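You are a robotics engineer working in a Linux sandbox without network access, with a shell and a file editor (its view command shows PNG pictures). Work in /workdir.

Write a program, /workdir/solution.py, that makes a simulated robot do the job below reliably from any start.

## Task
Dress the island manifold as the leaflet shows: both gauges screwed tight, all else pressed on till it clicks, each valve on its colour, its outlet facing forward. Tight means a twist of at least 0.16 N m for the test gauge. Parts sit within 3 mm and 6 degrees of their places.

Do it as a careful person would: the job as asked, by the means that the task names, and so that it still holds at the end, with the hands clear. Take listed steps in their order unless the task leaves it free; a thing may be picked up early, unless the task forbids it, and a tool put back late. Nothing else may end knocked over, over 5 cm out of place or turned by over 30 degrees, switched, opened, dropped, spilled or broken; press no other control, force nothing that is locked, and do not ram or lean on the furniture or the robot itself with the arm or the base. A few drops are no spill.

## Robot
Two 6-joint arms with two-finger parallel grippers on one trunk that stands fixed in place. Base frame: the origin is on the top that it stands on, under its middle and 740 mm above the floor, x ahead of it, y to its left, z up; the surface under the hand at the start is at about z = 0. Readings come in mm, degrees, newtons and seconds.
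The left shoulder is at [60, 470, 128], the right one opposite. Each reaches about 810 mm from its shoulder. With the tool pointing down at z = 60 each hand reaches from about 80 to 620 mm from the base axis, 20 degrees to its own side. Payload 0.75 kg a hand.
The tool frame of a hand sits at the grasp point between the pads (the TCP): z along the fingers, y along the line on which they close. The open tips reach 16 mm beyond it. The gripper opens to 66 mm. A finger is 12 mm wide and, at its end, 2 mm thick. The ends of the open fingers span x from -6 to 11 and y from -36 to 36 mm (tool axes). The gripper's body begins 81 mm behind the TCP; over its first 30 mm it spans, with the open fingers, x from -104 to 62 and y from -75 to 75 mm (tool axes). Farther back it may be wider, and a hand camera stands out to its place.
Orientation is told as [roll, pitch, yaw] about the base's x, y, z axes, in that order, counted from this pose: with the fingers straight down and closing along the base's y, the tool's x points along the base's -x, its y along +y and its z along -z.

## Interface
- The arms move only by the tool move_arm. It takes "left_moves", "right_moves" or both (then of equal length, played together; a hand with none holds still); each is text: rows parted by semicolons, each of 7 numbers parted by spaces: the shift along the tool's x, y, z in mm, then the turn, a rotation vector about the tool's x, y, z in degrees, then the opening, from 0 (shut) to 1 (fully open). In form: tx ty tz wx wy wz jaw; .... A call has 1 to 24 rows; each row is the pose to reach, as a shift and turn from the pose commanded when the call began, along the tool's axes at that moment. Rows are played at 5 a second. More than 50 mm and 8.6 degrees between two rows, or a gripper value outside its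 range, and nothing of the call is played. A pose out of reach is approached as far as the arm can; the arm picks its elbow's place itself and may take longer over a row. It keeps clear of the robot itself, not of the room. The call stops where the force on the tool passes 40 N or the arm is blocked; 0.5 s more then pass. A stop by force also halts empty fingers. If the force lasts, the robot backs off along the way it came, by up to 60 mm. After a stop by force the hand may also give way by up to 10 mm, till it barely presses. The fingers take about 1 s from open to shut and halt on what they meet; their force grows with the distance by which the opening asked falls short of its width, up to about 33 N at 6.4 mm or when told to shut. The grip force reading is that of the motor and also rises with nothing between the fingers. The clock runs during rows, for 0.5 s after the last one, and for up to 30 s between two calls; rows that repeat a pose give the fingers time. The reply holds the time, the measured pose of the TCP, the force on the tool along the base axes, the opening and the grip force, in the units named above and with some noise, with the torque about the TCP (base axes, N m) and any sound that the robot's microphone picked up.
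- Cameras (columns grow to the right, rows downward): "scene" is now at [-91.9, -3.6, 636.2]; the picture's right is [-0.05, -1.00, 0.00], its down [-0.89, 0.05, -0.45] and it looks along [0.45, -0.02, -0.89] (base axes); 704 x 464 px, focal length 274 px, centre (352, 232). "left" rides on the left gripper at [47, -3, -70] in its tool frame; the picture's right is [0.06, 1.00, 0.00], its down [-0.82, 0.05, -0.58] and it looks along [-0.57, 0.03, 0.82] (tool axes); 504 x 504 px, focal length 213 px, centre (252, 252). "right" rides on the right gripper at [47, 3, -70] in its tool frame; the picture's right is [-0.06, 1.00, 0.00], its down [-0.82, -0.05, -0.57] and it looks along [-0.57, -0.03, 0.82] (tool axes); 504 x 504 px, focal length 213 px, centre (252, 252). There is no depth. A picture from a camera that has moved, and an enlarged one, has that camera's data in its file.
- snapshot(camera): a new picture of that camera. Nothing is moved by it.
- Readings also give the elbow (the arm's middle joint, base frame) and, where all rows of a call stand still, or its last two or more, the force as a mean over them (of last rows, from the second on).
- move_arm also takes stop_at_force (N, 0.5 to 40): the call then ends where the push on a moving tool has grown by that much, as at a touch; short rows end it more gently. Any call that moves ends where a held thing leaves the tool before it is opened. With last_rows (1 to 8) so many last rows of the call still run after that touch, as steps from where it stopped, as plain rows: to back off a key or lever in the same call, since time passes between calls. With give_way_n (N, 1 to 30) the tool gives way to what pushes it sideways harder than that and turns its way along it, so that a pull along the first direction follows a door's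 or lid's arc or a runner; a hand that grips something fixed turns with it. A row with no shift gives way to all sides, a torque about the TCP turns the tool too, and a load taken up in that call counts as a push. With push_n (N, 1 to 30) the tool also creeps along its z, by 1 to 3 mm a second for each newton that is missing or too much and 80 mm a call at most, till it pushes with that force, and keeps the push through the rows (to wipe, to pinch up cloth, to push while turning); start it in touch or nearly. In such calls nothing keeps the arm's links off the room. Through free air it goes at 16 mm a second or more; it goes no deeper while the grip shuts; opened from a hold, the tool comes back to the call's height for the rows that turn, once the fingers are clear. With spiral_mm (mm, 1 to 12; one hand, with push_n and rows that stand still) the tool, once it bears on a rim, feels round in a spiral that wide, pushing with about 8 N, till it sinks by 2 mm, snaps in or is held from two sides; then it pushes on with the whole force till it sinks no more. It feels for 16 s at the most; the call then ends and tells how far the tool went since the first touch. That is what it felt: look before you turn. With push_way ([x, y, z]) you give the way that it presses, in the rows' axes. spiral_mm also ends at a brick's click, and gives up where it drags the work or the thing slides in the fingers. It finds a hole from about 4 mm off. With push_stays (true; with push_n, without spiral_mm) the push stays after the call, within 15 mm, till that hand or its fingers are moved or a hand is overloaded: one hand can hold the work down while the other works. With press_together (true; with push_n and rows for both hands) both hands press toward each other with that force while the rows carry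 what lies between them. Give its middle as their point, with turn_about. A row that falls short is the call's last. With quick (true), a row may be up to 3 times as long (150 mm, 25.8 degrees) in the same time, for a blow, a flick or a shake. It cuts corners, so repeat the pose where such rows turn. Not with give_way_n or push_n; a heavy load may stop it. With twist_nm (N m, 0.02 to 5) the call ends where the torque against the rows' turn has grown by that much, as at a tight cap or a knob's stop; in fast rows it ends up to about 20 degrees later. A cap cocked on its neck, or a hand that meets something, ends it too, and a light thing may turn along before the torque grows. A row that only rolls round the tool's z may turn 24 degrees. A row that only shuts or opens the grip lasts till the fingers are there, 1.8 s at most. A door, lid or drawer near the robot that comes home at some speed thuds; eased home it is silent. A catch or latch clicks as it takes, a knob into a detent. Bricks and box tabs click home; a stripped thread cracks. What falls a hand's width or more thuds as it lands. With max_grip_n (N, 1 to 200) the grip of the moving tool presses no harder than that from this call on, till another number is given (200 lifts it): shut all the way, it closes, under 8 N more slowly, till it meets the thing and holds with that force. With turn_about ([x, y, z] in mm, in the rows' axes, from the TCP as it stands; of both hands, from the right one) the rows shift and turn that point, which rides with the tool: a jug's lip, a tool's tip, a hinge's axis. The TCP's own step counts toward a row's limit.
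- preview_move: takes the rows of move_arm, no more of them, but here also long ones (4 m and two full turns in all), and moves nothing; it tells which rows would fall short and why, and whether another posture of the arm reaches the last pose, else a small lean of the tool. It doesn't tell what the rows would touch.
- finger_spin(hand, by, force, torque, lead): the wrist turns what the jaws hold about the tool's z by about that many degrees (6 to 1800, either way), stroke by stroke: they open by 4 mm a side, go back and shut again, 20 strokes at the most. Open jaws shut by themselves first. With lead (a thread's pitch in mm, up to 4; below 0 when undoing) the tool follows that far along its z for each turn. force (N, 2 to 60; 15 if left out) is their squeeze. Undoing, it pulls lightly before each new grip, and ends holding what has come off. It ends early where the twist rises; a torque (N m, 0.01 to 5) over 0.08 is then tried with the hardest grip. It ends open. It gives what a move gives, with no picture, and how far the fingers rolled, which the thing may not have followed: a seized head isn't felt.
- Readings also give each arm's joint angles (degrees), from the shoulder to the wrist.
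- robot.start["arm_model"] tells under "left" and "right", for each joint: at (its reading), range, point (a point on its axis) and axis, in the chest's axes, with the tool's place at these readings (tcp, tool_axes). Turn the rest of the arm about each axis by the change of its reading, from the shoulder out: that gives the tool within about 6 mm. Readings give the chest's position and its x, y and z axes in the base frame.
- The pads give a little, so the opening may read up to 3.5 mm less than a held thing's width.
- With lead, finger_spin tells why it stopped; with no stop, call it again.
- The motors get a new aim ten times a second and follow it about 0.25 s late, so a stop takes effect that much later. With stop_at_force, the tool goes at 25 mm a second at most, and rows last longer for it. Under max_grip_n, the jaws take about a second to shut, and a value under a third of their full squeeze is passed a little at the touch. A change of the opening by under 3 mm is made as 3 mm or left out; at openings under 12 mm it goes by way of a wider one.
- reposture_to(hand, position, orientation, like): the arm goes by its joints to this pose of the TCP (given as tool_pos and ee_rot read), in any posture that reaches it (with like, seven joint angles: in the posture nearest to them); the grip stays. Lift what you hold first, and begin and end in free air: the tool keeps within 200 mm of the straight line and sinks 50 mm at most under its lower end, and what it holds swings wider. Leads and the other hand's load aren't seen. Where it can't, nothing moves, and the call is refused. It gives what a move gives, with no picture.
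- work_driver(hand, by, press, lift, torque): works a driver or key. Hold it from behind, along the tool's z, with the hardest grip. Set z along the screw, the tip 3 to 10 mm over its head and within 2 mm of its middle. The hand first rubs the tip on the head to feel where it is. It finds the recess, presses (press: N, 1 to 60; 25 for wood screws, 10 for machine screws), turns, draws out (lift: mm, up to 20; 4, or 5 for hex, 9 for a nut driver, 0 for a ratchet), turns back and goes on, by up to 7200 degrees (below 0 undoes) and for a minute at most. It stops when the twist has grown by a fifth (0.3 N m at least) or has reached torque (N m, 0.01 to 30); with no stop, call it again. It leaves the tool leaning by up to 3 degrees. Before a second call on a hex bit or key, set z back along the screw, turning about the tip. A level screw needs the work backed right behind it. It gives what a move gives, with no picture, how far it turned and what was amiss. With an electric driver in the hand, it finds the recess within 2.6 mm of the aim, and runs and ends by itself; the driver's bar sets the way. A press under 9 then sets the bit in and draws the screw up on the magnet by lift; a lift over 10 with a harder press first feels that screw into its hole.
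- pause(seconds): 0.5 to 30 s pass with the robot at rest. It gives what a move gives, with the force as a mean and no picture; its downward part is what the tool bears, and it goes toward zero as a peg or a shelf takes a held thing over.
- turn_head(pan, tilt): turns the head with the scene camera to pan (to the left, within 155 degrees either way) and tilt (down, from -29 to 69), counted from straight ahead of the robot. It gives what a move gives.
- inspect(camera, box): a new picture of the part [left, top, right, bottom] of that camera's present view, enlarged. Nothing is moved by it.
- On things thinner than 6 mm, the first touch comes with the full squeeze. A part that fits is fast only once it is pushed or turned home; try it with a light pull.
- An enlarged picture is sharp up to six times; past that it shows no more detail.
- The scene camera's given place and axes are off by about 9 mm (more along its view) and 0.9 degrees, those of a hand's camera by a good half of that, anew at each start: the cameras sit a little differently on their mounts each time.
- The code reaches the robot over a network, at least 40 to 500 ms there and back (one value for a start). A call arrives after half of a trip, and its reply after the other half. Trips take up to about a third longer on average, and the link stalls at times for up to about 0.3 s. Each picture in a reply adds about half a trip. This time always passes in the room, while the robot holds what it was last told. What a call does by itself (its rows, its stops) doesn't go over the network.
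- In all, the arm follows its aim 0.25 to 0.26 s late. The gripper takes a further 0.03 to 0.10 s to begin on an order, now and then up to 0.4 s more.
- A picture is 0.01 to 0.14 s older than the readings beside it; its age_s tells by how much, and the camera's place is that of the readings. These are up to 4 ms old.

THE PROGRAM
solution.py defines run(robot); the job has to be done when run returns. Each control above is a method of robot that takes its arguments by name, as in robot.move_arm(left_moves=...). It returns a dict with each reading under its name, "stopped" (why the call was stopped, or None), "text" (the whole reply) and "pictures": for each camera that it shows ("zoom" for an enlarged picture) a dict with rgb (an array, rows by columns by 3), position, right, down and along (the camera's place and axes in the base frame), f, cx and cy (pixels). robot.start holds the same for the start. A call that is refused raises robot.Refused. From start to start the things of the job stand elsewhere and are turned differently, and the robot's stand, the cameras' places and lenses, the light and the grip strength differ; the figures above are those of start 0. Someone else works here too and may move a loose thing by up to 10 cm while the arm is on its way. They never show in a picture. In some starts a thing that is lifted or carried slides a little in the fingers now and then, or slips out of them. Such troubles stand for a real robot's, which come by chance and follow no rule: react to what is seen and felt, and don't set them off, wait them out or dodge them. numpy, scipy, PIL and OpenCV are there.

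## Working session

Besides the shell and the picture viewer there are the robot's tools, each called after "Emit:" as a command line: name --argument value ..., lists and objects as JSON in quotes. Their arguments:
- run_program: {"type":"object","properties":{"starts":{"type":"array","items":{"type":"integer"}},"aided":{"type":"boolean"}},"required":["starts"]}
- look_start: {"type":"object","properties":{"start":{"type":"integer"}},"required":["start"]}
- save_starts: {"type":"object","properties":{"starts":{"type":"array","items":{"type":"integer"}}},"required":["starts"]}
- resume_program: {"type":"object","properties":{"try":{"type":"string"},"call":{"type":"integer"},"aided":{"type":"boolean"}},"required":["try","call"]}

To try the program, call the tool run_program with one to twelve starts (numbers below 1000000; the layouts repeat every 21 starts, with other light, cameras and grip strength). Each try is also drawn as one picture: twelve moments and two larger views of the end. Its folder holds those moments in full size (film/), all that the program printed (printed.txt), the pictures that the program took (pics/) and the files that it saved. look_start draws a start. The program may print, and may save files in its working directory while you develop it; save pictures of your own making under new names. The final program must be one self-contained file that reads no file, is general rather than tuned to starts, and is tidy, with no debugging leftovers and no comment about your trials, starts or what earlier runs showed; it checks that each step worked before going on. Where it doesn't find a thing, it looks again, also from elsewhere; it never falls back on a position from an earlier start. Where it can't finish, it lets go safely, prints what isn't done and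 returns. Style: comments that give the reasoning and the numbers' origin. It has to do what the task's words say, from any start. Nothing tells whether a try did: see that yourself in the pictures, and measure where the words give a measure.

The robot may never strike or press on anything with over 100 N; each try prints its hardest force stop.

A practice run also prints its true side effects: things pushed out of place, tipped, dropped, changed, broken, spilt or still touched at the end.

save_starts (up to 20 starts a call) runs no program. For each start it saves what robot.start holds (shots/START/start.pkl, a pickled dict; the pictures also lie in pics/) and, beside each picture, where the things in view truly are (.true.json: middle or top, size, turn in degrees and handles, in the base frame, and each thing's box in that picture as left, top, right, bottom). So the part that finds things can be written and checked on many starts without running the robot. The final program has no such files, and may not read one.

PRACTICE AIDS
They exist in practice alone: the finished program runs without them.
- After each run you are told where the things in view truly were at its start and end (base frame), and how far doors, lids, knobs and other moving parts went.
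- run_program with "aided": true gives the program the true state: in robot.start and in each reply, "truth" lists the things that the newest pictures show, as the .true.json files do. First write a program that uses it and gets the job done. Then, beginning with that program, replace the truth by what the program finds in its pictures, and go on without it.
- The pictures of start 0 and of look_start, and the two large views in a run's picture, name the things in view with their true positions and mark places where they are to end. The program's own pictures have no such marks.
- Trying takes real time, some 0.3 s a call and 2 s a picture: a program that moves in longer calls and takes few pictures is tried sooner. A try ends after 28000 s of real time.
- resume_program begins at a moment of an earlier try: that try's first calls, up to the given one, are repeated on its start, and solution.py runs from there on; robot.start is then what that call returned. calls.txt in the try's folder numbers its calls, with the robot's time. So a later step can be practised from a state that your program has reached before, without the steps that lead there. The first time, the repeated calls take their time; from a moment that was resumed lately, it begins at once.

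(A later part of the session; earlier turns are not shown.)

```bash
cd /workdir/src; cat j_plan.py k_handle.py
```

```text
# --------------------------------------------------------------------------------------------------
# Planning: which hand takes a part, how, and by what way it gets to its seat. A part goes there
# directly, or from hand to hand, or it is first set down where it can be taken better.
# Choices are rated in one measure of cost; an easy pick or fit costs about 5, an impossible one inf.
# --------------------------------------------------------------------------------------------------

TAKE_PLAY, LEAVE_PLAY = 7, 4        # how far from a part each finger is opened to take it and to let it go
# In a tight place one finger goes down closer to the part, or even wedges it aside: that finger's play, and the cost of it.
TIGHT_PLAYS = ((3, 8), (-1.5, 30))
LIFT = 45                           # how far a part is lifted straight up; that gets a pipe out of its block
EXTRA_STEP = 30                     # the cost of a handover, or of setting a part down and taking it again
STUCK = 300                         # costs above this stand for places from which no way to the seat is known yet

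# hold: the tool's pose in the part's frame; width: the part's between the pads; gap: the opening on the way in.
Pick = collections.namedtuple("Pick", "cost arm hold width gap", defaults=(np.inf, None, None, None, None))


def cheapest(*choices):
    return min(choices, key=lambda choice: choice[0])


def stand_off(kind, holds):
    """How far back along its z the tool has to be for its tips to be well clear of the part."""
    x, _, z = np.moveaxis(carry(inv(holds), kind.balls[:, :3]), -1, 0)
    return 36 - np.min(np.where(np.abs(x) < 28, z, 0), -1)


class Grasps:
    """The ways to hold a kind of part: the fingers close across its axis, at any tilt and any spin round it."""

    def __init__(self, kind):
        self.spins = np.arange(0, 360, 7.5)
        rank, self.tilt, self.spin = grid(range(len(kind.holds)), range(-165, 181, 15), self.spins).T
        height = np.take(kind.holds, rank.astype(int))
        pad = shift(z=7) if kind is GAUGE else PAD                  # a gauge has to be on the axis that the wrist rolls about
        self.holds = shift(z=height) @ rot_z(self.spin) @ rot_y(180 + self.tilt) @ inv(pad)
        self.width = np.array([2 * kind.radius_between(h - 6, h + 6) for h in height])
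        self.back, free = stand_off(kind, self.holds), np.ones(len(height), bool)
        for back, play in ((0, 2), (0, TAKE_PLAY), (12, LEAVE_PLAY), (24, LEAVE_PLAY)):
            balls = carry_balls(self.holds[free] @ shift(z=-back), gripper_balls(self.width[free] + 2 * play))
            free[free] = clearance(balls, kind.solids, 2.0) > 1.5
        self.cost = np.where(free, 2 * rank, np.inf)
        # Held anywhere but on its flats, a valve's hexagon turns to them under the push, and the outlet with it.
        self.on_hexagon = bool(kind.outlet) & (height > 40)
        self.fits = (free & (rank < kind.fits) & (np.abs(self.tilt) <= (0 if kind is GAUGE else 45))
                     & (self.spin % np.where(self.on_hexagon, 60, 15) == np.where(self.on_hexagon, 30, 0)))

    def beside(self, hold, width):
        """The cost of each fitting grasp while the other hand has the part."""
        cost, near = np.full(len(self.holds), np.inf), np.flatnonzero(self.fits)
        for back, gap in ((0, width), (0, width + 2 * TAKE_PLAY), (20, width)):
            balls = carry_balls(self.holds[near] @ shift(z=-back), gripper_balls(self.width[near] + 2 * TAKE_PLAY))
            room = clearance(balls, gripper_solids(hold, gap), 15.0)
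            cost[near] = np.where(room > 5, np.maximum(60 / np.maximum(room, 5), np.nan_to_num(cost[near], posinf=0)), np.inf)
            near = near[room > 5]
        return cost

    @functools.cache
    def beside_grasp(self, index):
        return self.beside(self.holds[index], self.width[index])

    def distinct(self, cost, count):
        """The cheapest grasps, one for each height and tilt."""
        table = cost.reshape(-1, len(self.spins))
        rows = [row for row in np.argsort(table.min(1))[:count] if np.isfinite(table[row].min())]
        return [row * len(self.spins) + table[row].argmin() for row in rows]


grasps_of = functools.cache(Grasps)


def tips_height(tools, gap):
    return tools[:, 2, 3] + 3 * tools[:, 2, 0] + 16 * tools[:, 2, 2] - 4 * np.abs(tools[:, 2, 0]) - (gap / 2 + 2) * np.abs(tools[:, 2, 1])


def rate(world, arm, tools, gap, back, solids, strict=True, wanted=True):
    """The cost of working at each tool pose. A part goes in and out straight up and down, the empty hand along its z by back.

    Plans are strict, so that a grip that comes out a little askew still serves."""
    cost, tilt = np.full(len(tools), np.inf), angle_between(tools[:, :3, 2], -Z)
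    gap = np.minimum(np.broadcast_to(gap, len(tools)), FULL_GAP)
    index = np.flatnonzero(wanted & (tilt < (50 if strict else 62)) & (tips_height(tools, gap) > (1 if strict else -1)))
    behind = tools[index] @ shift(z=-np.broadcast_to(back, len(tools))[index])
    joints = arm.joints_at(np.array([tools[index], behind, shift(z=LIFT) @ tools[index]]))
    reach, room = joint_room(joints).min(0) + (-2 if strict else 3), np.full(len(index), np.inf)
    for way_point in joints[:2]:
        good = (reach > 0) & (room > 0)
        clear = world.room(arm, way_point[good], solids[1:], gap[index[good]])          # the first solid is the bench
        room[good] = np.minimum(room[good], clear + (-1 if strict else 1))
    good = (reach > 0) & (room > 0)
    cost[index[good]] = 60 / (room[good] + 1) + 60 / (reach[good] + 4) + (tilt[index[good]] / 15) ** 2
    return cost


def fitting_cost(world, part, homes):
    """The cost of fitting the held part at each of these poses. A gauge can be screwed only if it is on the wrist's axis."""
    if part.kind is GAUGE and (angle_between(part.grip[:3, 2], -Z) > 4 or norm(carry(part.grip, (0, 0, 36))[:2]) > 4):
        return np.full(len(homes), np.inf)
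    hold = inv(part.grip)
    return rate(world, part.hand, homes @ hold, part.width + 2 * LEAVE_PLAY, stand_off(part.kind, hold), world.solids(), False)


def seat_pose(world, seat):
    return world.manifold @ seat.pose


def off_board(world, place):
    """How far a place is from the manifold's board, seen from above."""
    return norm(np.maximum(np.abs(carry(inv(world.manifold), place)[:2]) - (89, 200), 0))


class Planner:
    """Plans for one part and its seat; the seats before that one count as filled."""

    def __init__(self, world, part, seat):
        self.world, self.part, self.seat, self.grasps = world, part, seat, grasps_of(part.kind)
        filled = [other.seat for other in world.parts]
        self.to_come = [solid.moved(seat_pose(world, other)) for other in SEATS[:SEATS.index(seat)] if other not in filled
                        for solid in other.kind.solids]
        self.solids = world.solids(part)

    def fit_cost(self):
        """For each arm, the cost of fitting the part with each grasp."""
        grasps, costs = self.grasps, {}
        for arm in self.world.arms:
            cost = grasps.cost + rate(self.world, arm, seat_pose(self.world, self.seat) @ grasps.holds, grasps.width + 2 * LEAVE_PLAY,
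                                      grasps.back, self.solids + self.to_come, wanted=grasps.fits)
            if not self.part.kind.outlet:                           # a round part may go on at any spin
                cost = cost.reshape(-1, len(grasps.spins)).min(1).repeat(len(grasps.spins))
            costs[arm] = cost
        return costs

    def picks(self, arm, pose, solids):
        """For each grasp, the best way to come by it at that pose: a Pick of arrays."""
        grasps, best = self.grasps, None
        floor = BOARD_TOP * (off_board(self.world, (pose @ self.part.kind.middle)[:3, 3]) == 0)
        wanted = np.isfinite(grasps.cost) & (grasps.spin % (15 if abs(pose[2, 2]) > 0.97 else 7.5) == 0)
        for play, extra, side in [(TAKE_PLAY, 0, 0), *((*tight, side) for tight in TIGHT_PLAYS for side in (-1, 1))]:
            if best and best.cost.min() < extra + 8:
                break
            holds, gap = grasps.holds @ shift(y=side * (TAKE_PLAY - play) / 2), grasps.width + TAKE_PLAY + play
            # A hand that leans stays back, so that its lower tip clears the bench; the part is then held nearer the tips.
            back = np.clip(1.1 * (floor + 2.2 - tips_height(pose @ holds, gap)), 0, 5.5)
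            holds = holds @ shift(z=-back)
            cost = grasps.cost + extra + 1.5 * back + rate(self.world, arm, pose @ holds, gap, grasps.back, solids, wanted=wanted)
            for failed in (tool for hand, tool in self.part.failed if hand is arm):
                miss = to_step(inv(failed) @ pose @ holds)
                cost += 40 * ((norm(miss[:, :3], axis=1) < 25) & (norm(miss[:, 3:], axis=1) < 25))
            best = best or Pick(cost, [arm] * len(cost), holds, grasps.width, gap)
            better = cost < best.cost
            best.cost[better], best.hold[better], best.gap[better] = cost[better], holds[better], gap[better]
        return best

    def best_pick(self, pose, solids):
        """The pick of the best way from pose to the seat without setting the part down, with the whole way's cost."""
        best = Pick()
        for arm in self.world.arms:
            picks, taker_cost = self.picks(arm, pose, solids), self.fit_cost[self.world.other(arm)]
            total = picks.cost + self.fit_cost[arm]
            for index in self.grasps.distinct(picks.cost, 12):
                if picks.cost[index] + EXTRA_STEP + taker_cost.min() < min(best.cost, total.min()):
                    handed = picks.cost[index] + EXTRA_STEP + np.min(taker_cost + self.grasps.beside_grasp(index))
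                    total[index] = min(total[index], handed)
            best = cheapest(best, Pick(total.min(), *(field[total.argmin()] for field in picks[1:])))
        return best

    def prospect(self, pose):
        """The cost from a place on; where no way is known, a part is better off upright and between the arms."""
        return min(self.best_pick(pose, self.solids + self.to_come).cost, STUCK + angle_between(pose[:3, 2], Z) + abs(pose[1, 3]) / 4)

    def spots(self):
        """Free places on the bench, the roomy and near ones first."""
        places = grid(range(90, 500, 25), range(-400, 401, 25), [20])
        room = clearance(np.c_[places, 0 * places[:, 0]][:, None], self.solids[1:], 90.0)
        order = np.argsort(0.1 * norm(places - self.part.place, axis=1) - room)
        spots = []
        for place in places[order[room[order] > self.part.kind.radius + 22]]:
            if all(norm(place - other) > 45 for other in spots):
                spots.append(place)
        return spots

    def best_put(self, picks, strict=True):
        """Which of the picks, and which resting pose to set the part down in, lead on best: cost, pick and pose."""
        kind, best = self.part.kind, (np.inf, Pick(), None)
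        rests = [rest for rest in kind.rests if not in_block(kind, rest) and rest[2, 2] > self.part.pose[2, 2] - 0.5]
        for count, spot in enumerate(self.spots() if picks else []):
            for rest in rests:
                spins = rot_z([0] if kind.outlet or abs(rest[2, 2]) > 0.97 else range(0, 360, 10))
                poses = shift(*spot[:2]) @ rot_z(range(0, 360, 15))[:, None] @ shift(*-(rest @ kind.middle)[:2, 3]) @ rest @ spins
                poses = poses.reshape(-1, 4, 4)
                puts = [pick.cost + rate(self.world, pick.arm, poses @ pick.hold, pick.width + 2 * LEAVE_PLAY,
                                         stand_off(kind, pick.hold), self.solids, strict) for pick in picks]
                choice, turn = np.unravel_index(np.argmin(puts), np.shape(puts))
                cost = puts[choice][turn] + EXTRA_STEP + 0.5 * count
                if cost + 10 < best[0]:
                    best = cheapest(best, (cost + self.prospect(rested(kind, poses[turn])), picks[choice], poses[turn]))
            if best[0] < min(pick.cost for pick in picks) + 60 + 6 * count:      # the longer the search, the less choosy
                break
        return best

    def pick_to_move(self):
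        choices = []
        for arm in self.world.arms:
            picks = self.picks(arm, self.part.pose, self.solids)
            choices += [Pick(*(field[index] for field in picks)) for index in self.grasps.distinct(picks.cost, 8)]
        cost, pick, _ = self.best_put(choices)
        return pick._replace(cost=cost)

    def pick(self):
        best = self.best_pick(self.part.pose, self.solids)
        return best if best.cost < 90 else cheapest(best, self.pick_to_move())

    def ease(self, solids):
        return min(self.picks(arm, self.part.pose, solids).cost.min() for arm in self.world.arms)

    def walled_in(self):
        """Whether the parts that are fitted before it would make the part much harder to take."""
        lasting = self.world.solids(*self.world.loose)
        return off_board(self.world, self.part.place) < 120 and self.ease(lasting + self.to_come) > self.ease(lasting) + 15

    def blocker(self):
        """The loose part that is most in the way of taking this one, if any is."""
        near = [other for other in self.world.loose if other is not self.part and norm(other.place - self.part.place) < 130]
        if near and self.ease(self.world.solids(self.part, *near)) + 40 < self.ease(self.solids):
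            return min(near, key=lambda other: (self.ease(self.world.solids(self.part, other)), norm(other.place - self.part.place)))
        return None

    def fit(self):
        """Cost and spin with which the holding hand can fit the part."""
        spins = rot_z([0] if self.part.kind.outlet else range(0, 360, 15))
        cost = fitting_cost(self.world, self.part, seat_pose(self.world, self.seat) @ spins)
        return cost.min(), spins[cost.argmin()]

    def handover(self):
        """The other hand's pick, and the part's pose in the air for it."""
        world, part, grasps = self.world, self.part, self.grasps
        giver, taker = part.hand, world.other(part.hand)
        cost = self.fit_cost[taker] + grasps.beside(inv(part.grip), part.width)
        # In front of the manifold, and rather low, where a part that slips doesn't fall far.
        x, y, z, heading, slope, spin = grid((150, 230), (-70, 0, 70), (130, 200, 270), range(0, 360, 30), (0, 30, 60, 90), range(0, 360, 30)).T
        poses = shift(x, y, z) @ rot_z(heading) @ rot_y(slope) @ rot_z(spin) @ inv(part.kind.middle)
        way = shift(z=[0, -60])
        gives = giver.joints_at((poses @ inv(part.grip))[:, None] @ way)
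        reached = joint_room(gives).min(1) > 5
        poses, gives, effort = poses[reached], gives[reached], 150 / joint_room(gives[reached]).min(1) + z[reached] / 40
        found = []
        for index in (index for index in np.argsort(cost)[:10] if np.isfinite(cost[index])):
            takes = taker.joints_at((poses @ grasps.holds[index])[:, None] @ way)
            reach = joint_room(takes).min(1)
            found += [(cost[index] + effort[i] + 150 / reach[i], index, i, takes[i]) for i in np.flatnonzero(reach > 5)]
        for _, index, i, takes in sorted(found, key=lambda choice: choice[0]):
            if all(world.room(arm, joints, self.solids, FULL_GAP).min() > TRAVEL_ROOM + 4 for arm, joints in ((giver, gives[i]), (taker, takes))):
                width = grasps.width[index]
                return Pick(cost[index] + EXTRA_STEP, taker, grasps.holds[index], width, width + 2 * TAKE_PLAY), poses[i]
        return Pick(), None
# --------------------------------------------------------------------------------------------------
# Handling a part: taking it, handing it over and setting it down.
# --------------------------------------------------------------------------------------------------


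def locate(world, part, view):
    """Update a loose part's pose from a close view. False if it, or a part near it, is no longer in its place."""
    view.uncover()
    view.cover(view.screens)
    view.cover(world.things(), -12)                         # a part must not hide itself
    for other in world.loose:
        if other is not part and view.per_mm(other.place) > 0.9 and view.holds(view.project(other.place), 40):
            speaks, shows, _ = support(other.kind, other.pose, view, 15, 3)
            trace("other", kind=other.kind.name, ev=speaks / max(shows, 1), shows=shows, place=other.place)
            if shows > 400 and speaks < 0.1 * shows:
                world.lose(other)
    speaks, shows, pose = support(part.kind, part.pose, view, 14, 2)
    fit = fit_resting(part.kind, pose, [view], world.things(part), (4, 2, 1.2))
    trace("locate", kind=part.kind.name, ev=speaks / max(shows, 1), shows=shows, share=fit.share, count=fit.count, pose=fit.pose, before=part.pose)
    if fit.share > (0.3 if speaks > 0.3 * shows else 0.55) and fit.count > 20:
        part.pose = fit.pose
    else:
        world.phantoms.append((part.kind, part.place))
        world.lose(part)
    return not world.lost


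def fit_held(world, part, tool, views):
    """The pose of a part in the fingers of tool. It may have slid between the pads, or swung about their line."""
    def fit_from(pose):
        return fit_kind(part.kind, pose, views, world.things(part), tool @ PAD, (3, 1, 4, 3, 7, 4), (4, 2, 1.2, 1))

    expected = tool @ part.grip
    fit = fit_from(expected)
    if fit.share < 0.6:
        x, z, swing, spin = grid(span(9, 3), span(12, 4), span(30, 7.5), span(24 * bool(part.kind.outlet), 12)).T
        slips = tool @ PAD @ shift(x, 0, z) @ rot_y(swing) @ inv(tool @ PAD) @ expected @ rot_z(spin)
        votes = -0.002 * (np.abs(x) + np.abs(z) + np.abs(swing) / 3 + np.abs(spin) / 3)
        for view in views:
            view.uncover()
            view.cover(view.screens)
            points, materials, _ = skin(part.kind.shape, carry(inv(expected), view.eye), 24)
            votes = votes + evidence(view, carry(slips, points), materials)[0].mean(1)
        fit = max(fit, fit_from(slips[votes.argmax()]), key=lambda found: found.count)
    trace("held", kind=part.kind.name, share=fit.share, count=fit.count, grip=inv(tool) @ fit.pose, before=part.grip, doubt=fit.doubt, tool=tool)
    return fit


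def still_held(part):
    """The pads give by up to 3.5 mm, and a hexagon may turn from its corners to its flats."""
    return part.hand.gap > part.width - 8


def measure_grip(world, part, views):
    """views[0] is the holding hand's. False if the part can't be made out."""
    if not still_held(part):
        raise Trouble(f"the {part.kind.name} is not in the fingers")
    fit = fit_held(world, part, views[0].tool, views)
    if fit.share > 0.3:
        part.grip = inv(views[0].tool) @ fit.pose
    return fit.share > 0.3


def shut_on(part, pick, pose):
    """Shut the fingers on a part that is at pose. They centre it between them."""
    arm = pick.arm
    arm.set_jaw(0, max_grip_n=200)
    if not pick.width - 8 < arm.gap < pick.width + 3:
        arm.set_jaw(pick.gap)
        return False
    grip = inv(arm.tool) @ pose
    part.hand, part.width = arm, pick.width
    part.grip = shift(y=-carry(grip, Z * (pick.hold @ PAD)[2, 3])[1]) @ grip
    return True


def withdraw(arm, distance):
    arm.slide(arm.tool @ shift(z=-distance))


def let_go(part, pose):
    """Open the fingers and leave the part at pose."""
    arm, back = part.hand, stand_off(part.kind, inv(part.grip))
    arm.set_jaw(part.width + 2 * LEAVE_PLAY + 1)
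    part.hand, part.pose = None, pose
    withdraw(arm, back)


def reach_for(world, part, pick):
    """Put the open fingers round a loose part. False if the pick has to be planned anew."""
    arm, back, planned = pick.arm, stand_off(part.kind, pick.hold), part.pose @ pick.hold
    part.failed.append((arm, planned))                      # till it has worked, so that a new plan prefers another way
    arm.jaw = min(pick.gap / FULL_GAP, 1)
    world.travel(arm, arm.joints_at(planned @ shift(z=-back)))
    if not locate(world, part, world.look(arm)):
        part.failed.pop()
        return False
    tool = part.pose @ pick.hold
    miss = to_step(inv(planned) @ tool)
    if norm(miss[:3]) > 20 or norm(miss[3:]) > 15 or np.isinf(rate(world, arm, tool[None], pick.gap, back, world.solids(part), False)[0]):
        part.failed.pop()
        return False
    arm.settle(tool @ shift(z=14 - back), tool[:3, 2], 1)
    arrived = arm.advance(tool, 8) and (inv(tool) @ arm.tool)[2, 3] > -3.5
    trace("reached", miss=to_step(inv(tool) @ arm.tool), force=arm.force)
    # Someone may have moved it in the meantime, so look once more.
    if arrived and locate(world, part, world.look(arm)):
        miss = to_step(inv(part.pose @ pick.hold) @ arm.tool)
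        if abs(miss[0]) < 4 and abs(miss[1]) < 8:
            return True
    withdraw(arm, back)
    return False


def take(world, part, pick):
    if not reach_for(world, part, pick):
        return
    arm = pick.arm
    if not shut_on(part, pick, part.pose):
        withdraw(arm, stand_off(part.kind, pick.hold))
        raise Trouble(f"the fingers missed the {part.kind.name}")
    part.failed.pop()
    arm.slide(shift(z=LIFT) @ arm.tool)
    measure_grip(world, part, [world.look(arm)])


def hand_over(world, part, pick, pose):
    giver, taker, back = part.hand, pick.arm, stand_off(part.kind, pick.hold)
    world.travel(giver, giver.joints_at(pose @ inv(part.grip)))
    measure_grip(world, part, [world.look(giver)])
    taker.jaw = pick.gap / FULL_GAP
    world.travel(taker, taker.joints_at(giver.tool @ part.grip @ pick.hold @ shift(z=-back - 10)))
    # The two arms disagree by a few mm, so the taker goes by its own sight of the part.
    seen = giver.tool @ part.grip
    for _ in range(3):
        fit = fit_kind(part.kind, seen, [world.look(taker)], [], seen @ part.kind.middle, (3, 3, 3, 2, 2, 3), (6, 3, 1.5, 1))
        trace("over", kind=part.kind.name, share=fit.share, count=fit.count, miss=to_step(inv(seen) @ fit.pose), doubt=fit.doubt)
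        if fit.share < 0.3:
            raise Trouble(f"the {taker.name} hand doesn't see the {part.kind.name} in the other")
        seen, tool = fit.pose, fit.pose @ pick.hold
        miss = (inv(tool @ shift(z=12 - back)) @ taker.tool)[:3, 3]
        if norm(miss[:2]) < 1.2 and abs(miss[2]) < 2.5:
            break
        taker.settle(tool @ shift(z=12 - back), tool[:3, 2], 0.8)
    width, way_out = part.width, stand_off(part.kind, inv(part.grip))
    if not (taker.advance(tool, 8) and shut_on(part, pick, seen)):
        withdraw(taker, back)
        raise Trouble(f"the {taker.name} hand missed the {part.kind.name}")
    giver.set_jaw(width + 2 * TAKE_PLAY)
    withdraw(giver, way_out + 10)
    world.park(giver)
    measure_grip(world, part, [world.look(taker)])


def set_down(world, part, pose):
    arm = part.hand
    world.travel(arm, arm.joints_at(shift(z=30) @ pose @ inv(part.grip)))
    measure_grip(world, part, [world.look(arm)])
    tool = pose @ inv(part.grip)
    arm.settle(shift(z=12) @ tool, -Z, 1.5)
    arm.advance(shift(z=-2) @ tool, 4)                      # a little too far, so that it surely rests when the fingers open
    if not still_held(part):
        raise Trouble(f"the {part.kind.name} is not in the fingers")
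    let_go(part, rested(part.kind, arm.tool @ part.grip))
```

```bash
cd /workdir/src; cat l_fit.py m_job.py
```

```text
# --------------------------------------------------------------------------------------------------
# Fitting a part: lining it up, entering it, and pressing or screwing it home.
# --------------------------------------------------------------------------------------------------

HOVER = 5                       # mm over the rim at which a part is lined up
ENTRY = 5                       # mm; so far in, a part is guided by its seat but doesn't drag yet
HELD_PUSH = 33                  # N; at about 30 a part begins to slide between the pads
PITCH, THREAD = 2, 6            # a gauge's thread takes hold 6 mm above home
TIGHT = 0.3                     # N m: the job asks for 0.16, and the wrist's friction may hide 0.1
SCREW_GRIP = 18                 # N; the pads then slip at about 0.5 N m, which spares the thread
STROKE = 150                    # the wrist rolls this far to either side of its middle
ASKEW = 3.5                     # degrees by which a valve may be turned: the job's 6, less what a picture may err by


def sight_seat(world, arm, seat, manifold):
    """Views of a seat from the hand and from the head, and the manifold's pose in this arm's own reckoning.

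    A mouth finds its stub from 1.5 mm off at most. The arm isn't that true, but the pictures are, from part to manifold."""
    hand = world.look(arm)
    near = fit_manifold(world, hand, manifold, (4, 2, 1.2, 1), (4, 4, 4, 0.7, 0.7, 0.7))
    head = world.look_scene(carry(seat_pose(world, seat), 10 * Z), (150, 100))
    far = fit_manifold(world, head, world.manifold, (3, 1.5, 1), (3, 3, 3, 0.15, 0.15, 0.15))
    trace("sight", near=(near.share, near.count), far=(far.share, far.count), pose=near.pose, far_pose=far.pose, doubt=near.doubt)
    if near.share < 0.35 or near.count < 60:
        raise Trouble("the manifold is not where it was")
    if far.share < 0.35 or far.count < 60:
        return [hand], near.pose
    head.pose = near.pose @ inv(far.pose) @ head.pose
    return [hand, head], near.pose


def sight_held(world, part, seat, place, manifold):
    """The manifold's pose, and the step from a place on it to the held part."""
    views, manifold = sight_seat(world, part.hand, seat, manifold)
    if not measure_grip(world, part, views):
        raise Trouble(f"the {part.kind.name} can't be made out in the fingers")
    return manifold, to_step(inv(manifold @ place) @ views[0].tool @ part.grip)


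def line_up(world, part, seat, place, manifold):
    """Hold the part over its home at place on the manifold. Returns the manifold's pose and the tool's settled goal."""
    arm, over, goal = part.hand, shift(z=seat.depth + HOVER) @ place, None
    for _ in range(4):
        manifold, miss = sight_held(world, part, seat, over, manifold)
        trace("hover", miss=miss)
        if np.isinf(fitting_cost(world, part, world.manifold[None] @ place)[0]):
            raise Trouble(f"the {part.kind.name} has slid in the fingers")
        settled = goal is not None
        if not settled or norm(miss[:2]) > 0.5 or abs(miss[2]) > 2.5 or norm(miss[3:]) > 1.5:
            goal = manifold @ over @ inv(part.grip)
            arm.settle(goal, -Z, 0.45, part.grip)
        if settled and norm(miss[:3]) < 2.5:                # so short a step is as sure by the readings as by new pictures
            break
    return manifold, goal


def enter(world, part, seat, spin):
    """Bring the held part's mouth onto its seat, ENTRY deep. Returns the manifold's pose in the arm's reckoning."""
    arm, manifold, rim = part.hand, world.manifold, shift(z=seat.depth) @ seat.pose @ spin
    world.travel(arm, arm.joints_at(shift(z=24) @ manifold @ rim @ inv(part.grip)))
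    # Should the pictures mislead, the later tries feel round the seat.
    for aside in ((0, 0), (0, 0), (1.2, 0), (-1.2, 0), (0, 1.2), (0, -1.2)):
        manifold, goal = line_up(world, part, seat, shift(*aside) @ seat.pose @ spin, manifold)
        for push in (0, 4):                                 # the arm may trail by 3 mm; a light push makes up for that
            arm.insist(arm.advance(shift(z=-HOVER - ENTRY - 1) @ goal, 3, push))
            if (arm.tool - goal)[2, 3] < 1 - HOVER - ENTRY:
                break
        manifold, miss = sight_held(world, part, seat, rim, manifold)
        trace("entered", miss=miss, force=arm.force, push=push)
        if miss[2] < -ENTRY / 2 and norm(miss[:2]) < 2:
            return manifold
        arm.slide(shift(z=12) @ arm.tool, 5)
    raise Trouble(f"the {part.kind.name} doesn't go onto its seat")


def press(arm, tool, slack, most):
    """Push toward the tool pose, harder and harder, till it clicks, the force reads most, or the tool is slack past that pose.

    The joints are softer on some days than STIFFNESS says, so the push that is asked may have to be far above the reading."""
    clicks, aside = arm.clicks, np.zeros(2)
    for push in range(6, 75, 4):
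        miss = (arm.tool - tool)[:3, 3]
        if miss[2] < -slack:
            break
        aside -= 0.6 * (miss[:2] - np.clip(miss[:2], -1, 1))
        went = arm.advance(shift(*np.clip(aside, -6, 6), max(miss[2] - 4, 0)) @ tool, 3, push)
        trace("press", push=push, miss=(arm.tool - tool)[:3, 3], force=arm.force, clicks=arm.clicks - clicks, stopped=arm.stopped)
        if arm.clicks > clicks or not went or arm.force[2] > most:
            break
    arm.follow(arm.joints_at(shift(z=(arm.tool - tool)[2, 3]) @ tool), 10, 0 * arm.way)        # take the push off


def screw(part, height):
    """Screw the held gauge down from so high above home, stroke by stroke. It is tight once a new grip meets the twist again."""
    arm, due, turned, tight_at = part.hand, 360 * height / PITCH, 0, -np.inf
    while turned < due + 900:
        arm.set_jaw(0, max_grip_n=SCREW_GRIP if turned < due + 300 else 200)
        if not still_held(part):
            return False
        twisted = False
        while not twisted and (left := STROKE - arm.joints[5]) > 10:
            # A stop takes effect late, so the last half turn goes slowly.
            fast = due - 150 - turned
            angle, step = (min(left, fast), 24) if fast > 10 and np.isinf(tight_at) else (min(left, 140), 6)
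            rolled, twisted = arm.roll(angle, step, PITCH * angle / 360 * (turned < due + 50), twist_nm=TIGHT)
            turned += max(rolled, 5)
            trace("stroke", turned=turned, force=arm.force, tool=arm.tool, twisted=twisted, gap=arm.gap)
        if twisted and turned - tight_at < 45:
            return True
        tight_at = turned if twisted else tight_at
        arm.set_jaw(part.width + 2 * LEAVE_PLAY + 2)
        arm.roll(min((STROKE - 100 if twisted else -STROKE) - arm.joints[5], -10), 24)
    return False


def straighten(part, angle):
    """Turn the held valve on its stub. The wrist gives, so it is turned on till its readings say so."""
    arm, valve = part.hand, part.hand.tool @ part.grip
    lead = left = angle
    for _ in range(5):
        arm.insist(arm.follow(arm.joints_at(valve @ rot_z(lead) @ inv(part.grip)), 3))
        left = angle - to_step(inv(valve) @ arm.tool @ part.grip)[5]
        trace("straighten", lead=lead, left=left, gap=arm.gap, torque=np.array(LOG[-1][arm.name + "_wrist_torque"]) * 10)
        if abs(left) < 0.8:
            break
        lead += np.clip(left, -3, 3)
    arm.follow(arm.joints, 3, 0 * arm.way)                  # take the twist off


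def sight_seated(world, part, seat, views, manifold):
    """Measure how a part sits on a seat, and note that as its pose. False if it isn't there."""
    home, lift = manifold @ seat.pose, manifold @ inv(world.manifold)
    others = placed(world.things(part), lift)
    heights, yaws = grid(np.arange(0, seat.depth, 3), range(0, 360, 10) if part.kind.outlet else [0]).T
    poses, votes = home @ shift(z=heights) @ rot_z(yaws), -0.002 * heights
    for view in views:
        view.uncover()
        view.cover(others + view.screens, -5)
        votes = votes + [evidence(view, *skin_in_view(part.kind.shape, pose, view)[:2])[0].mean() for pose in poses]
    starts = [poses[votes.argmax()]] + [lift @ part.pose] * (part.seat is seat)
    fit = max((fit_kind(part.kind, start, views, others, home, (1, 1, 4, 2, 2, 8), (4, 2, 1.2, 1)) for start in starts),
              key=lambda found: found.count)
    miss = to_step(inv(home) @ fit.pose)
    trace("seated", kind=part.kind.name, share=fit.share, count=fit.count, miss=miss, doubt=fit.doubt, votes=votes.max())
    if fit.share < 0.35 or fit.count < 30 or norm(miss[:2]) > 4:
        return False
    part.seat, part.pose = seat, seat_pose(world, seat) @ shift(z=max(miss[2], 0)) @ rot_z(miss[5] * bool(part.kind.outlet))
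    part.home = part.home and miss[2] < 2.5
    return True


def check_seated(world, part, arm, manifold):
    if not sight_seated(world, part, part.seat, *sight_seat(world, arm, part.seat, manifold)):
        world.lose(part)
        raise Trouble(f"the {part.kind.name} didn't stay on its seat")


def seated_miss(world, part):
    return to_step(inv(seat_pose(world, part.seat)) @ part.pose)


def fit_part(world, part, seat, spin):
    arm, clicks = part.hand, part.hand.clicks
    manifold = enter(world, part, seat, spin)
    tool = manifold @ seat.pose @ spin @ inv(part.grip)
    try:
        if part.kind is GAUGE:
            arm.advance(shift(z=THREAD - 1.5) @ tool, 3)
            part.home = screw(part, THREAD)
        else:
            if arm.clicks == clicks:
                press(arm, tool, 4, HELD_PUSH)
            part.home = arm.clicks > clicks
    finally:                                                # whatever came of it, it is on its seat now and must not be pulled at
        part.seat = seat
        let_go(part, seat_pose(world, seat))
    check_seated(world, part, arm, manifold)


def come_to_seated(world, part, holds, gap, back):
    """Bring the better hand to the best of the holds on a seated part, but back from it. Returns hand, hold and manifold."""
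    costs = [rate(world, arm, part.pose @ holds, gap, back, world.solids(part), False) for arm in world.arms]
    choice, index = np.unravel_index(np.argmin(costs), np.shape(costs))
    if np.isinf(costs[choice][index]):
        raise Trouble(f"no hand gets at the {part.kind.name} on its seat")
    arm = world.arms[choice]
    arm.jaw = min(gap / FULL_GAP, 1)
    world.travel(arm, arm.joints_at(part.pose @ holds[index] @ shift(z=-np.broadcast_to(back, len(holds))[index])))
    views, manifold = sight_seat(world, arm, part.seat, world.manifold)
    sight_seated(world, part, part.seat, views, manifold)
    return arm, holds[index], manifold


def press_on_top(world, part):
    """Press a part home with the fingertips: on a pipe's wall, beside a valve's spindle, or shut on anything else."""
    kind = part.kind
    height, gap = (51.8, 9) if kind.outlet else (kind.length, 17 * (kind in (RED_PIPE, BLUE_PIPE)))
    tilt, spin = grid(span(30, 10), range(0, 360, 15)).T
    holds = shift(z=height) @ rot_z(spin) @ rot_y(180 + tilt) @ shift(-3, 0, -16)
    arm, hold, manifold = come_to_seated(world, part, holds, gap, 45)
    tool = manifold @ inv(world.manifold) @ part.pose @ hold
    arm.settle(shift(z=kind.length - height + 8) @ tool, -Z, 0.7)
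    clicks = arm.clicks
    arm.advance(tool, 4)
    press(arm, shift(z=-seated_miss(world, part)[2]) @ tool, 6, np.inf)
    part.home = arm.clicks > clicks
    arm.slide(shift(z=40) @ arm.tool)
    check_seated(world, part, arm, manifold)


def turn_seated(world, part):
    """Grip a seated part anew: a gauge to screw it on, a valve to turn its outlet forward."""
    grasps = grasps_of(part.kind)
    index = np.flatnonzero(grasps.fits & (grasps.on_hexagon | (part.kind is GAUGE)))
    width = grasps.width[index[0]]
    gap = width + 2 * LEAVE_PLAY + 2
    arm, hold, manifold = come_to_seated(world, part, grasps.holds[index], gap, grasps.back[index])
    pose = manifold @ inv(world.manifold) @ part.pose
    arm.settle(pose @ hold @ shift(z=14 - stand_off(part.kind, hold)), (pose @ hold)[:3, 2], 0.7)
    arm.insist(arm.advance(pose @ hold, 6))
    if not shut_on(part, Pick(0, arm, hold, width, gap), pose):
        raise Trouble(f"the fingers missed the {part.kind.name}")
    miss = seated_miss(world, part)
    try:
        if part.kind is GAUGE:
            part.home = screw(part, miss[2])
        else:
            straighten(part, -miss[5])
    finally:
        let_go(part, seat_pose(world, part.seat))
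    check_seated(world, part, arm, manifold)
# --------------------------------------------------------------------------------------------------
# The job.
# --------------------------------------------------------------------------------------------------

MOVES, TROUBLES, MENDS = 30, 7, 3       # at most, for one seat: moves, troubles, and returns to a part that is on it


def last_seat(kind):
    return [seat for seat in SEATS if seat.kind is kind][-1]


def done(world, seat):
    part = world.on_seat(seat)
    return part is not None and part.home and abs(seated_miss(world, part)[5]) < ASKEW


def put_aside(world, part, seat):
    _, _, pose = Planner(world, part, seat).best_put([Pick(0, part.hand, inv(part.grip), part.width)], strict=False)
    if pose is None:
        raise Trouble(f"there is no place to set the {part.kind.name} down")
    set_down(world, part, pose)


def bring_on(world, part, seat):
    """The held part's next stage: its seat, the other hand, or a place where it can be taken better."""
    planner = Planner(world, part, seat)
    cost, spin = planner.fit()
    pick, pose = planner.handover() if cost > 50 else (Pick(), None)
    if cost < min(pick.cost, 80):
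        fit_part(world, part, seat, spin)
    elif pick.cost < 90:
        hand_over(world, part, pick, pose)
    else:
        put_aside(world, part, seat)


def fetch(world, planner, pick, depth=0):
    """Take a part, or first another that is in the way of that."""
    blocker = planner.blocker() if pick.cost > 130 and depth < 2 else None
    if blocker:
        other = Planner(world, blocker, last_seat(blocker.kind))
        fetch(world, other, other.pick_to_move(), depth + 1)
    elif np.isfinite(pick.cost):
        take(world, planner.part, pick)
    else:
        raise Trouble(f"no hand can take the {planner.part.kind.name}")


def search_seat(world, seat):
    """A part that is nowhere on the bench may have stayed on its seat, or slipped onto it."""
    arm = world.arms[int(seat_pose(world, seat)[1, 3] < 0)]
    station = lookout(world, arm, carry(seat_pose(world, seat), 20 * Z), distance=190)
    if station is not None:
        world.travel(arm, station)
        part = Part(seat.kind, seat_pose(world, seat))
        if sight_seated(world, part, seat, *sight_seat(world, arm, seat, world.manifold)):
            world.parts.append(part)


def start_on(world, seat):
    """With empty hands: take a part for the seat, or first one that would be walled in by then."""
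    for part in world.loose:
        planner = Planner(world, part, last_seat(part.kind))
        if part.kind is not seat.kind and not part.cleared:
            if planner.walled_in() and np.isfinite((pick := planner.pick_to_move()).cost) and len(part.failed) < 3:
                return fetch(world, planner, pick)
            part.cleared = True
    planners = [Planner(world, part, seat) for part in world.loose if part.kind is seat.kind]
    pick, planner = min(((planner.pick(), planner) for planner in planners), key=lambda found: found[0].cost)
    return fetch(world, planner, pick)


def next_move(world, seat):
    held, seated = next((part for part in world.parts if part.hand), None), world.on_seat(seat)
    if held and held.kind is seat.kind and not seated:
        bring_on(world, held, seat)
    elif held:
        put_aside(world, held, last_seat(held.kind))
    elif seated:
        seated.mended += 1
        (turn_seated if seated.kind is GAUGE or seated.home else press_on_top)(world, seated)
    elif world.lost or not any(part.kind is seat.kind for part in world.loose):
        look_again(world)
        if seat.kind in missing(world):
            search_seat(world, seat)
        if not world.on_seat(seat) and not any(part.kind is seat.kind for part in world.loose):
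            world.phantoms = []
            raise Trouble(f"no {seat.kind.name} is in sight")
    else:
        start_on(world, seat)


def recover(world):
    """After a mishap: see what the hands still hold, and get them clear of things."""
    reply = world.robot.pause(seconds=1)
    for arm in world.arms:
        arm.note(reply)
        load = world.load(arm)
        if load and not still_held(load):
            world.lose(load)
            load = None
        if world.room(arm, arm.joints[None], world.solids(), arm.gap)[0] < TRAVEL_ROOM or load:
            with contextlib.suppress(Trouble, world.robot.Refused):
                arm.slide(shift(z=20) @ arm.tool if load else arm.tool @ shift(z=-30))


def attempt(world, name, step, *arguments):
    """Run a step, and recover if it fails. A ValueError comes of a fit or a plan that has no solution."""
    try:
        step(world, *arguments)
        return True
    except (Trouble, world.robot.Refused, ValueError) as trouble:
        print(f"{name}: {trouble}")
        trace("trouble", where=traceback.format_exc())
        recover(world)
        return False


def fill(world, seat):
    troubles = 0
    for _ in range(MOVES):
        seated = world.on_seat(seat)
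        if done(world, seat) or troubles >= TROUBLES or (seated and seated.mended >= MENDS):
            break
        troubles += not attempt(world, seat.name, next_move, seat)


def prepare(world):
    for arm in world.arms:
        world.park(arm)
    for arm in world.arms:
        world.look(arm)                                     # from here the bench fills its picture, and sets its colours
    survey(world, calibrate(world))


def clear_away(world, arm):
    if load := world.load(arm):
        put_aside(world, load, last_seat(load.kind))
    world.park(arm)


def dress(world):
    for seat in SEATS * 2:                                  # the second round is for what the first had to leave
        if not seat.on or world.on_seat(seat.on):
            fill(world, seat)


def run(robot):
    world = World(robot)
    if any(attempt(world, "measuring", prepare) for _ in range(3)):
        dress(world)
    wind_up(world)


def wind_up(world):
    for arm in world.arms:
        any(attempt(world, f"parking the {arm.name} arm", clear_away, arm) for _ in range(3))
    undone = [seat.name for seat in SEATS if not done(world, seat)]
    print("Not done: " + ", ".join(undone) if undone else "The manifold is dressed.")
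```

```bash
cd /workdir/dev; ls; cat eng2.py; cat rec.py; cat ana.py; cat build.py; cat mkres.py; ls /workdir/runs | tail -20; df -h /workdir | tail -1
```

```text
_src.py
ana.py
ba0.py
build.py
cal1.py
col0.py
cols.pkl
e1.py
e10.py
e11.py
e12.py
e13.py
e2.py
e3.py
e4.py
e5.py
e6.py
e7.py
e8.py
e9.py
eng.py
eng2.py
lib0.py
lib1.py
man1.pkl
man2.pkl
man3.pkl
mk.py
mkres.py
models.py
rec.py
res.py
t1.py
t10.py
t11.py
t12.py
t13.py
t14.py
t15.py
t2.py
t20.py
t21.py
t22.py
t23.py
t24.py
t25.py
t26.py
t3.py
t4.py
t5.py
t6.py
t7.py
t8.py
t9.py
t_cal.py
t_col.py
t_det.py
t_gmm.py
t_plan.py
tools.py
x1.py
x2.py
x_survey.py
import sys,time,pickle,glob,json,os
sys.path.insert(0,'/workdir/dev')
import build
exec(compile(build.source(),'/workdir/dev/_src.py','exec')); open('/workdir/dev/_src.py','w').write(build.source())
from tools import *
np.set_printoptions(suppress=True,precision=2,linewidth=170)
class Shot:
    def __init__(s,k): s.start=pickle.load(open(f'/workdir/shots/{k}/start.pkl','rb'))
    def snapshot(s,camera): return s.start
    def inspect(s,camera,box): return {'pictures':{'zoom':s.start['pictures']['scene']}}
def show(view,k=1):
    im=np.clip(view.colour*150,0,255).astype(np.uint8)
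    return cv2.resize(im,None,fx=k,fy=k,interpolation=cv2.INTER_CUBIC)
def overlay(view,things,others=[],k=2,reach=3,im=None):
    im=show(view,k) if im is None else im
    P,n,m=expected_edges(things,view,others)
    if len(P):
        u=view.project(P); o=find_edges(view,u,n,m,reach)
        for a,b in zip(u,o): cv2.circle(im,tuple(((a+.5)*k*16-8).astype(int).tolist()),14,(0,255,0) if abs(b)<1.3 else ((255,0,255) if np.isfinite(b) else (0,255,255)),-1,cv2.LINE_AA,4)
    return im
def wire(im,view,things,k=1,col=(0,255,255)):
    for s,p in things:
        P=carry(p,s.contour(carry(inv(p),view.eye))[0]); P=P[(P-view.eye)@view.pose[:3,2]>10]
        for a in view.project(P):
            if np.abs(a).max()<3000: cv2.circle(im,tuple(((a+.5)*k).astype(int).tolist()),1,col,-1)
    return im
KN={k.name:k for k in KINDS}
def kind_of(n):
    n=n.replace(' banded','').replace('test ','').replace('water hammer ','').replace(' supply','').replace('brass stop end','cap')
    return KN.get(n)
class Run:
    def __init__(s,d):
        s.d=d=d if '/' in d else glob.glob(f'/workdir/runs/{d}')[0]
        s.L=load(d); s.T=pickle.load(open(d+'/trace.pkl','rb')); s.start=pickle.load(open(d+'/start.pkl','rb'))
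        s.views=[t for t in s.T if t['tag']=='view']; s.byn={t['n']:t for t in s.views}
    def world(s,st):
        w=World.__new__(World); w.robot=None; w.arms=[]
        for n,d in st['arms'].items():
            a=Arm.__new__(Arm); a.__dict__.update(d); w.arms.append(a)
        w.__dict__.update(st['world']); w.parts=[]
        A={a.name:a for a in w.arms}
        w.phantoms=[(KN[k],p) for k,p in getattr(w,'phantoms',[])]; w.lost=list(getattr(w,'lost',[]))
        for d in st['parts']:
            p=Part(None,None); p.__dict__.update(d); p.kind=KN[d['kind']]; p.seat=None if d['seat'] is None else SEATS[d['seat']]
            p.hand=A.get(d['hand']); p.failed=[(A[a],t) for a,t in d.get('failed',[])]; w.parts.append(p)
        return w
    def pic(s,n):
        p=dict(list(s.L[n-1]['pics'].values())[0]); p['rgb']=np.array(Image.open(p['file']).convert('RGB')); return p
    def view(s,n,cal=None):
        t=s.byn[n]; w=s.world(t['state']); p=s.pic(n); cam=t['camera']
        if cal is not None:
            for a,b in zip(w.arms,cal.arms): a.offsets,a.mount=b.offsets,b.mount
            w.scene_fix,w.manifold,w.leaflet=cal.scene_fix,cal.manifold,cal.leaflet
        class R:
            def snapshot(self,camera): return {'pictures':{camera:p}}
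        w.robot=R()
        v=w.look_scene() if cam=='scene' else w.look(w.arms[cam=='right']); v.w=w; v.n=n; v.cam=cam; v.rgb=p['rgb']; return v
    def truth(s):
        th={}
        for e in [s.start]+s.L:
            for t in e.get('truth') or []: th[(t['name'],tuple(t['centre']))]=t
        return list(th.values())
def truth_poses(t):
    k=kind_of(t['name']); x,y,z=t['centre']
    if 'valve' in k.name: return [shift(x,y)@rot_z(t['yaw'])@r@shift(-7.4,0,1) for r in k.rests[:2]]
    if k is ARRESTER: return [shift(x,y)@rot_z(t['yaw'])@k.rests[0]]
    return [shift(x,y)@k.rests[0]]
def trace(*a,**k): pass


# ---- dev recorder
import pickle, time, traceback, sys, builtins
LOG=[]; TRACE=[]; SAID=[]
class Rec:
    def __init__(s,r): s.r=r; s.start=r.start; s.Refused=r.Refused; s.n=0; s.t=r.start['time']; s.np=0; s.w=None
    def __getattr__(s,name):
        def f(**k):
            r=getattr(s.r,name)(**k); s.n+=1; s.t=r.get('time',s.t)
            e={a:b for a,b in r.items() if a!='pictures'}
            e['pics']={c:{a:b for a,b in p.items() if a!='rgb'} for c,p in r.get('pictures',{}).items()}
            s.np+=len(e['pics']); fr=sys._getframe(1); st=[]
            while fr: st.append(fr.f_code.co_name); fr=fr.f_back
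            e.update(n=s.n,name=name,args=k,tag='',stack=st[:st.index('run') if 'run' in st else 6][::-1]); LOG.append(e); return r
        return f
REC=None
def trace(tag,**k): TRACE.append(dict(tag=tag,n=REC.n,t=REC.t,cpu=time.process_time(),**k))
def print(*a): trace('say',text=' '.join(map(str,a))); SAID.append('%d %s'%(REC.n,' '.join(map(str,a))[:110]))
def state(w):
    nm=lambda a:a.name if a else None
    ph=[(k.name,p) for k,p in w.phantoms]
    return pickle.loads(pickle.dumps(dict(arms={a.name:{k:v for k,v in a.__dict__.items() if k!='robot'} for a in w.arms},
        world={k:(ph if k=='phantoms' else v) for k,v in w.__dict__.items() if k not in('robot','arms','parts','overview')},
        parts=[dict(p.__dict__,kind=p.kind.name,seat=SEATS.index(p.seat) if p.seat else None,hand=nm(p.hand),failed=[(a.name,t) for a,t in p.failed]) for p in w.parts])))
def restore(robot,st):
    w=World.__new__(World); w.robot=robot; w.arms=[]; w.parts=[]
    for n,d in st['arms'].items():
        a=Arm.__new__(Arm); a.__dict__.update(d); a.robot=robot; w.arms.append(a)
    w.__dict__.update(st['world']); A={a.name:a for a in w.arms}; K={k.name:k for k in KINDS}
    w.phantoms=[(K[k],p) for k,p in getattr(w,'phantoms',[])]; w.lost=getattr(w,'lost',[])
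    for d in st['parts']:
        p=Part(None,None); p.__dict__.update(d); p.kind=K[d['kind']]; p.seat=None if d['seat'] is None else SEATS[d['seat']]; p.hand=A.get(d['hand'])
        p.failed=[(A[a],t) for a,t in d.get('failed',[])]; w.parts.append(p)
    return w
_view=World.view
def _v(self,camera,picture,pose,screens):
    v=_view(self,camera,picture,pose,screens); v.n=REC.n; trace('view',camera=camera,pose=pose,state=state(self)); return v
World.view=_v
_next=next_move
def next_move(world,seat): trace('move',seat=seat.name,state=state(world)); _next(world,seat)
def _wrap(name):
    f=globals()[name]
    def g(world,part,*a):
        trace('do',what=name,kind=part.kind.name,place=part.place,args=[dict(x._asdict(),arm=x.arm.name) if isinstance(x,Pick) else getattr(x,'name',x) for x in a]); return f(world,part,*a)
    globals()[name]=g
for _n in('take','hand_over','set_down','fit_part','press_on_top','turn_seated'): _wrap(_n)
_run=run
RESUME=None
def run(robot):
    global REC
    REC=Rec(robot); t0=time.time()
    try:
        if RESUME:
            import base64,zlib
            w=restore(REC,pickle.loads(zlib.decompress(base64.b64decode(RESUME)))); w.look_scene(); dress(w); wind_up(w)
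        else: _run(REC)
    except Exception: print('CRASH'); SAID.append(traceback.format_exc()[-600:])
    finally:
        pickle.dump(LOG,open('log.pkl','wb')); pickle.dump(TRACE,open('trace.pkl','wb'))
        pickle.dump({k:(v if k!='pictures' else {c:{a:b for a,b in p.items() if a!='rgb'} for c,p in v.items()}) for k,v in robot.start.items()},open('start.pkl','wb'))
        builtins.print('\n'.join(SAID[-6:])); builtins.print('calls',REC.n,'pics',REC.np,'sim %.0f'%REC.t,'cpu %.0f'%time.process_time(),'real %.0f'%(time.time()-t0))
import sys,pickle,collections,glob,numpy as np
np.set_printoptions(suppress=True,precision=1,linewidth=190)
def A(x): return np.round(np.asarray(x,float),1).tolist()
def load(d):
    d=glob.glob('/workdir/runs/'+d)[0]
    return pickle.load(open(d+'/log.pkl','rb')),pickle.load(open(d+'/trace.pkl','rb'))
def actions(d):
    L,T=load(d); ev=[t for t in T if t['tag'] in('do','say')]
    for a,b in zip(ev,ev[1:]+[T[-1]]):
        pics=sum(len(e['pics']) for e in L[a['n']:b['n']])
        if a['tag']=='say': print(a['n'],'SAY',a['text'][:150],'| calls',b['n']-a['n'],'pics',pics); continue
        p=[x for x in a['args'] if isinstance(x,dict)]
        print(a['n'],'%4.0f'%a['t'],a['what'],a['kind'],np.round(a['place']).astype(int).tolist(),(p[0]['arm'],round(float(p[0]['cost']))) if p else '','| calls',b['n']-a['n'],'pics',pics,'sim %.0f cpu %.0f'%(b['t']-a['t'],b['cpu']-a['cpu']))
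def detail(d,n0,n1,skip=('view','move')):
    L,T=load(d)
    for t in T:
        if n0<=t['n']<=n1 and t['tag'] not in skip:
            o={}
            for k,v in t.items():
                if k in('tag','n','t','cpu','state','args'): continue
                if isinstance(v,np.ndarray): o[k]=A(v[:3,3]) if v.shape==(4,4) else A(v)
                elif isinstance(v,(float,np.floating)): o[k]=round(float(v),2)
                elif isinstance(v,tuple): o[k]=[round(float(x),2) for x in v]
                elif isinstance(v,np.integer): o[k]=int(v)
                else: o[k]=v
            print(t['n'],t['tag'],' '.join(f'{k}={v}' for k,v in o.items()))
if __name__=='__main__':
    if len(sys.argv)==2: actions(sys.argv[1])
    else: detail(sys.argv[1],int(sys.argv[2]),int(sys.argv[3]))
import sys,glob,os
def source(): return '\n\n\n'.join(open(f).read().strip('\n') for f in sorted(glob.glob('/workdir/src/*.py')))+'\n'
if __name__=='__main__':
    s=source()
    for f in sys.argv[1:]: s+='\n\n'+open('/workdir/dev/'+f).read()
    compile(s,'solution.py','exec'); open('/workdir/solution.py','w').write(s); print(len(s.split('\n')),'lines')
import sys,ana,base64,zlib,pickle
L,T=ana.load(sys.argv[1]); n=int(sys.argv[2])
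t=[t for t in T if t['tag']=='move' and t['n']<=n][-1]
print('resume at call',t['n'],t['seat'])
s='RESUME=%r\n'%base64.b64encode(zlib.compress(pickle.dumps(t['state']))).decode()
if len(sys.argv)>3: s+='def dress(w):\n    for seat in SEATS[%d:][:%s]: fill(w,seat)\n'%([n for n in range(17) if ['back gauge','front gauge','back red pipe','front blue pipe','back cap','back arrester','front arrester','back red valve','back yellow valve','front blue valve','front green valve','front white valve','back red handwheel on the red valve','back red handwheel on the yellow valve','front blue handwheel on the blue valve','front blue handwheel on the green valve','front blue handwheel on the white valve'][n]==t['seat']][0],sys.argv[3])
open('res.py','w').write(s)
020_start12
020_start16
020_start19
020_start4
020_start6
020_start7
020_start8
021_start0
021_start3
021_start5
022_start0
022_start5
023_start5
024_start0
025_start0
026_start16
026_start3
026_start5
026_start6
027_start16
/dev/vda        252G  3.8G   78G   5% /
```

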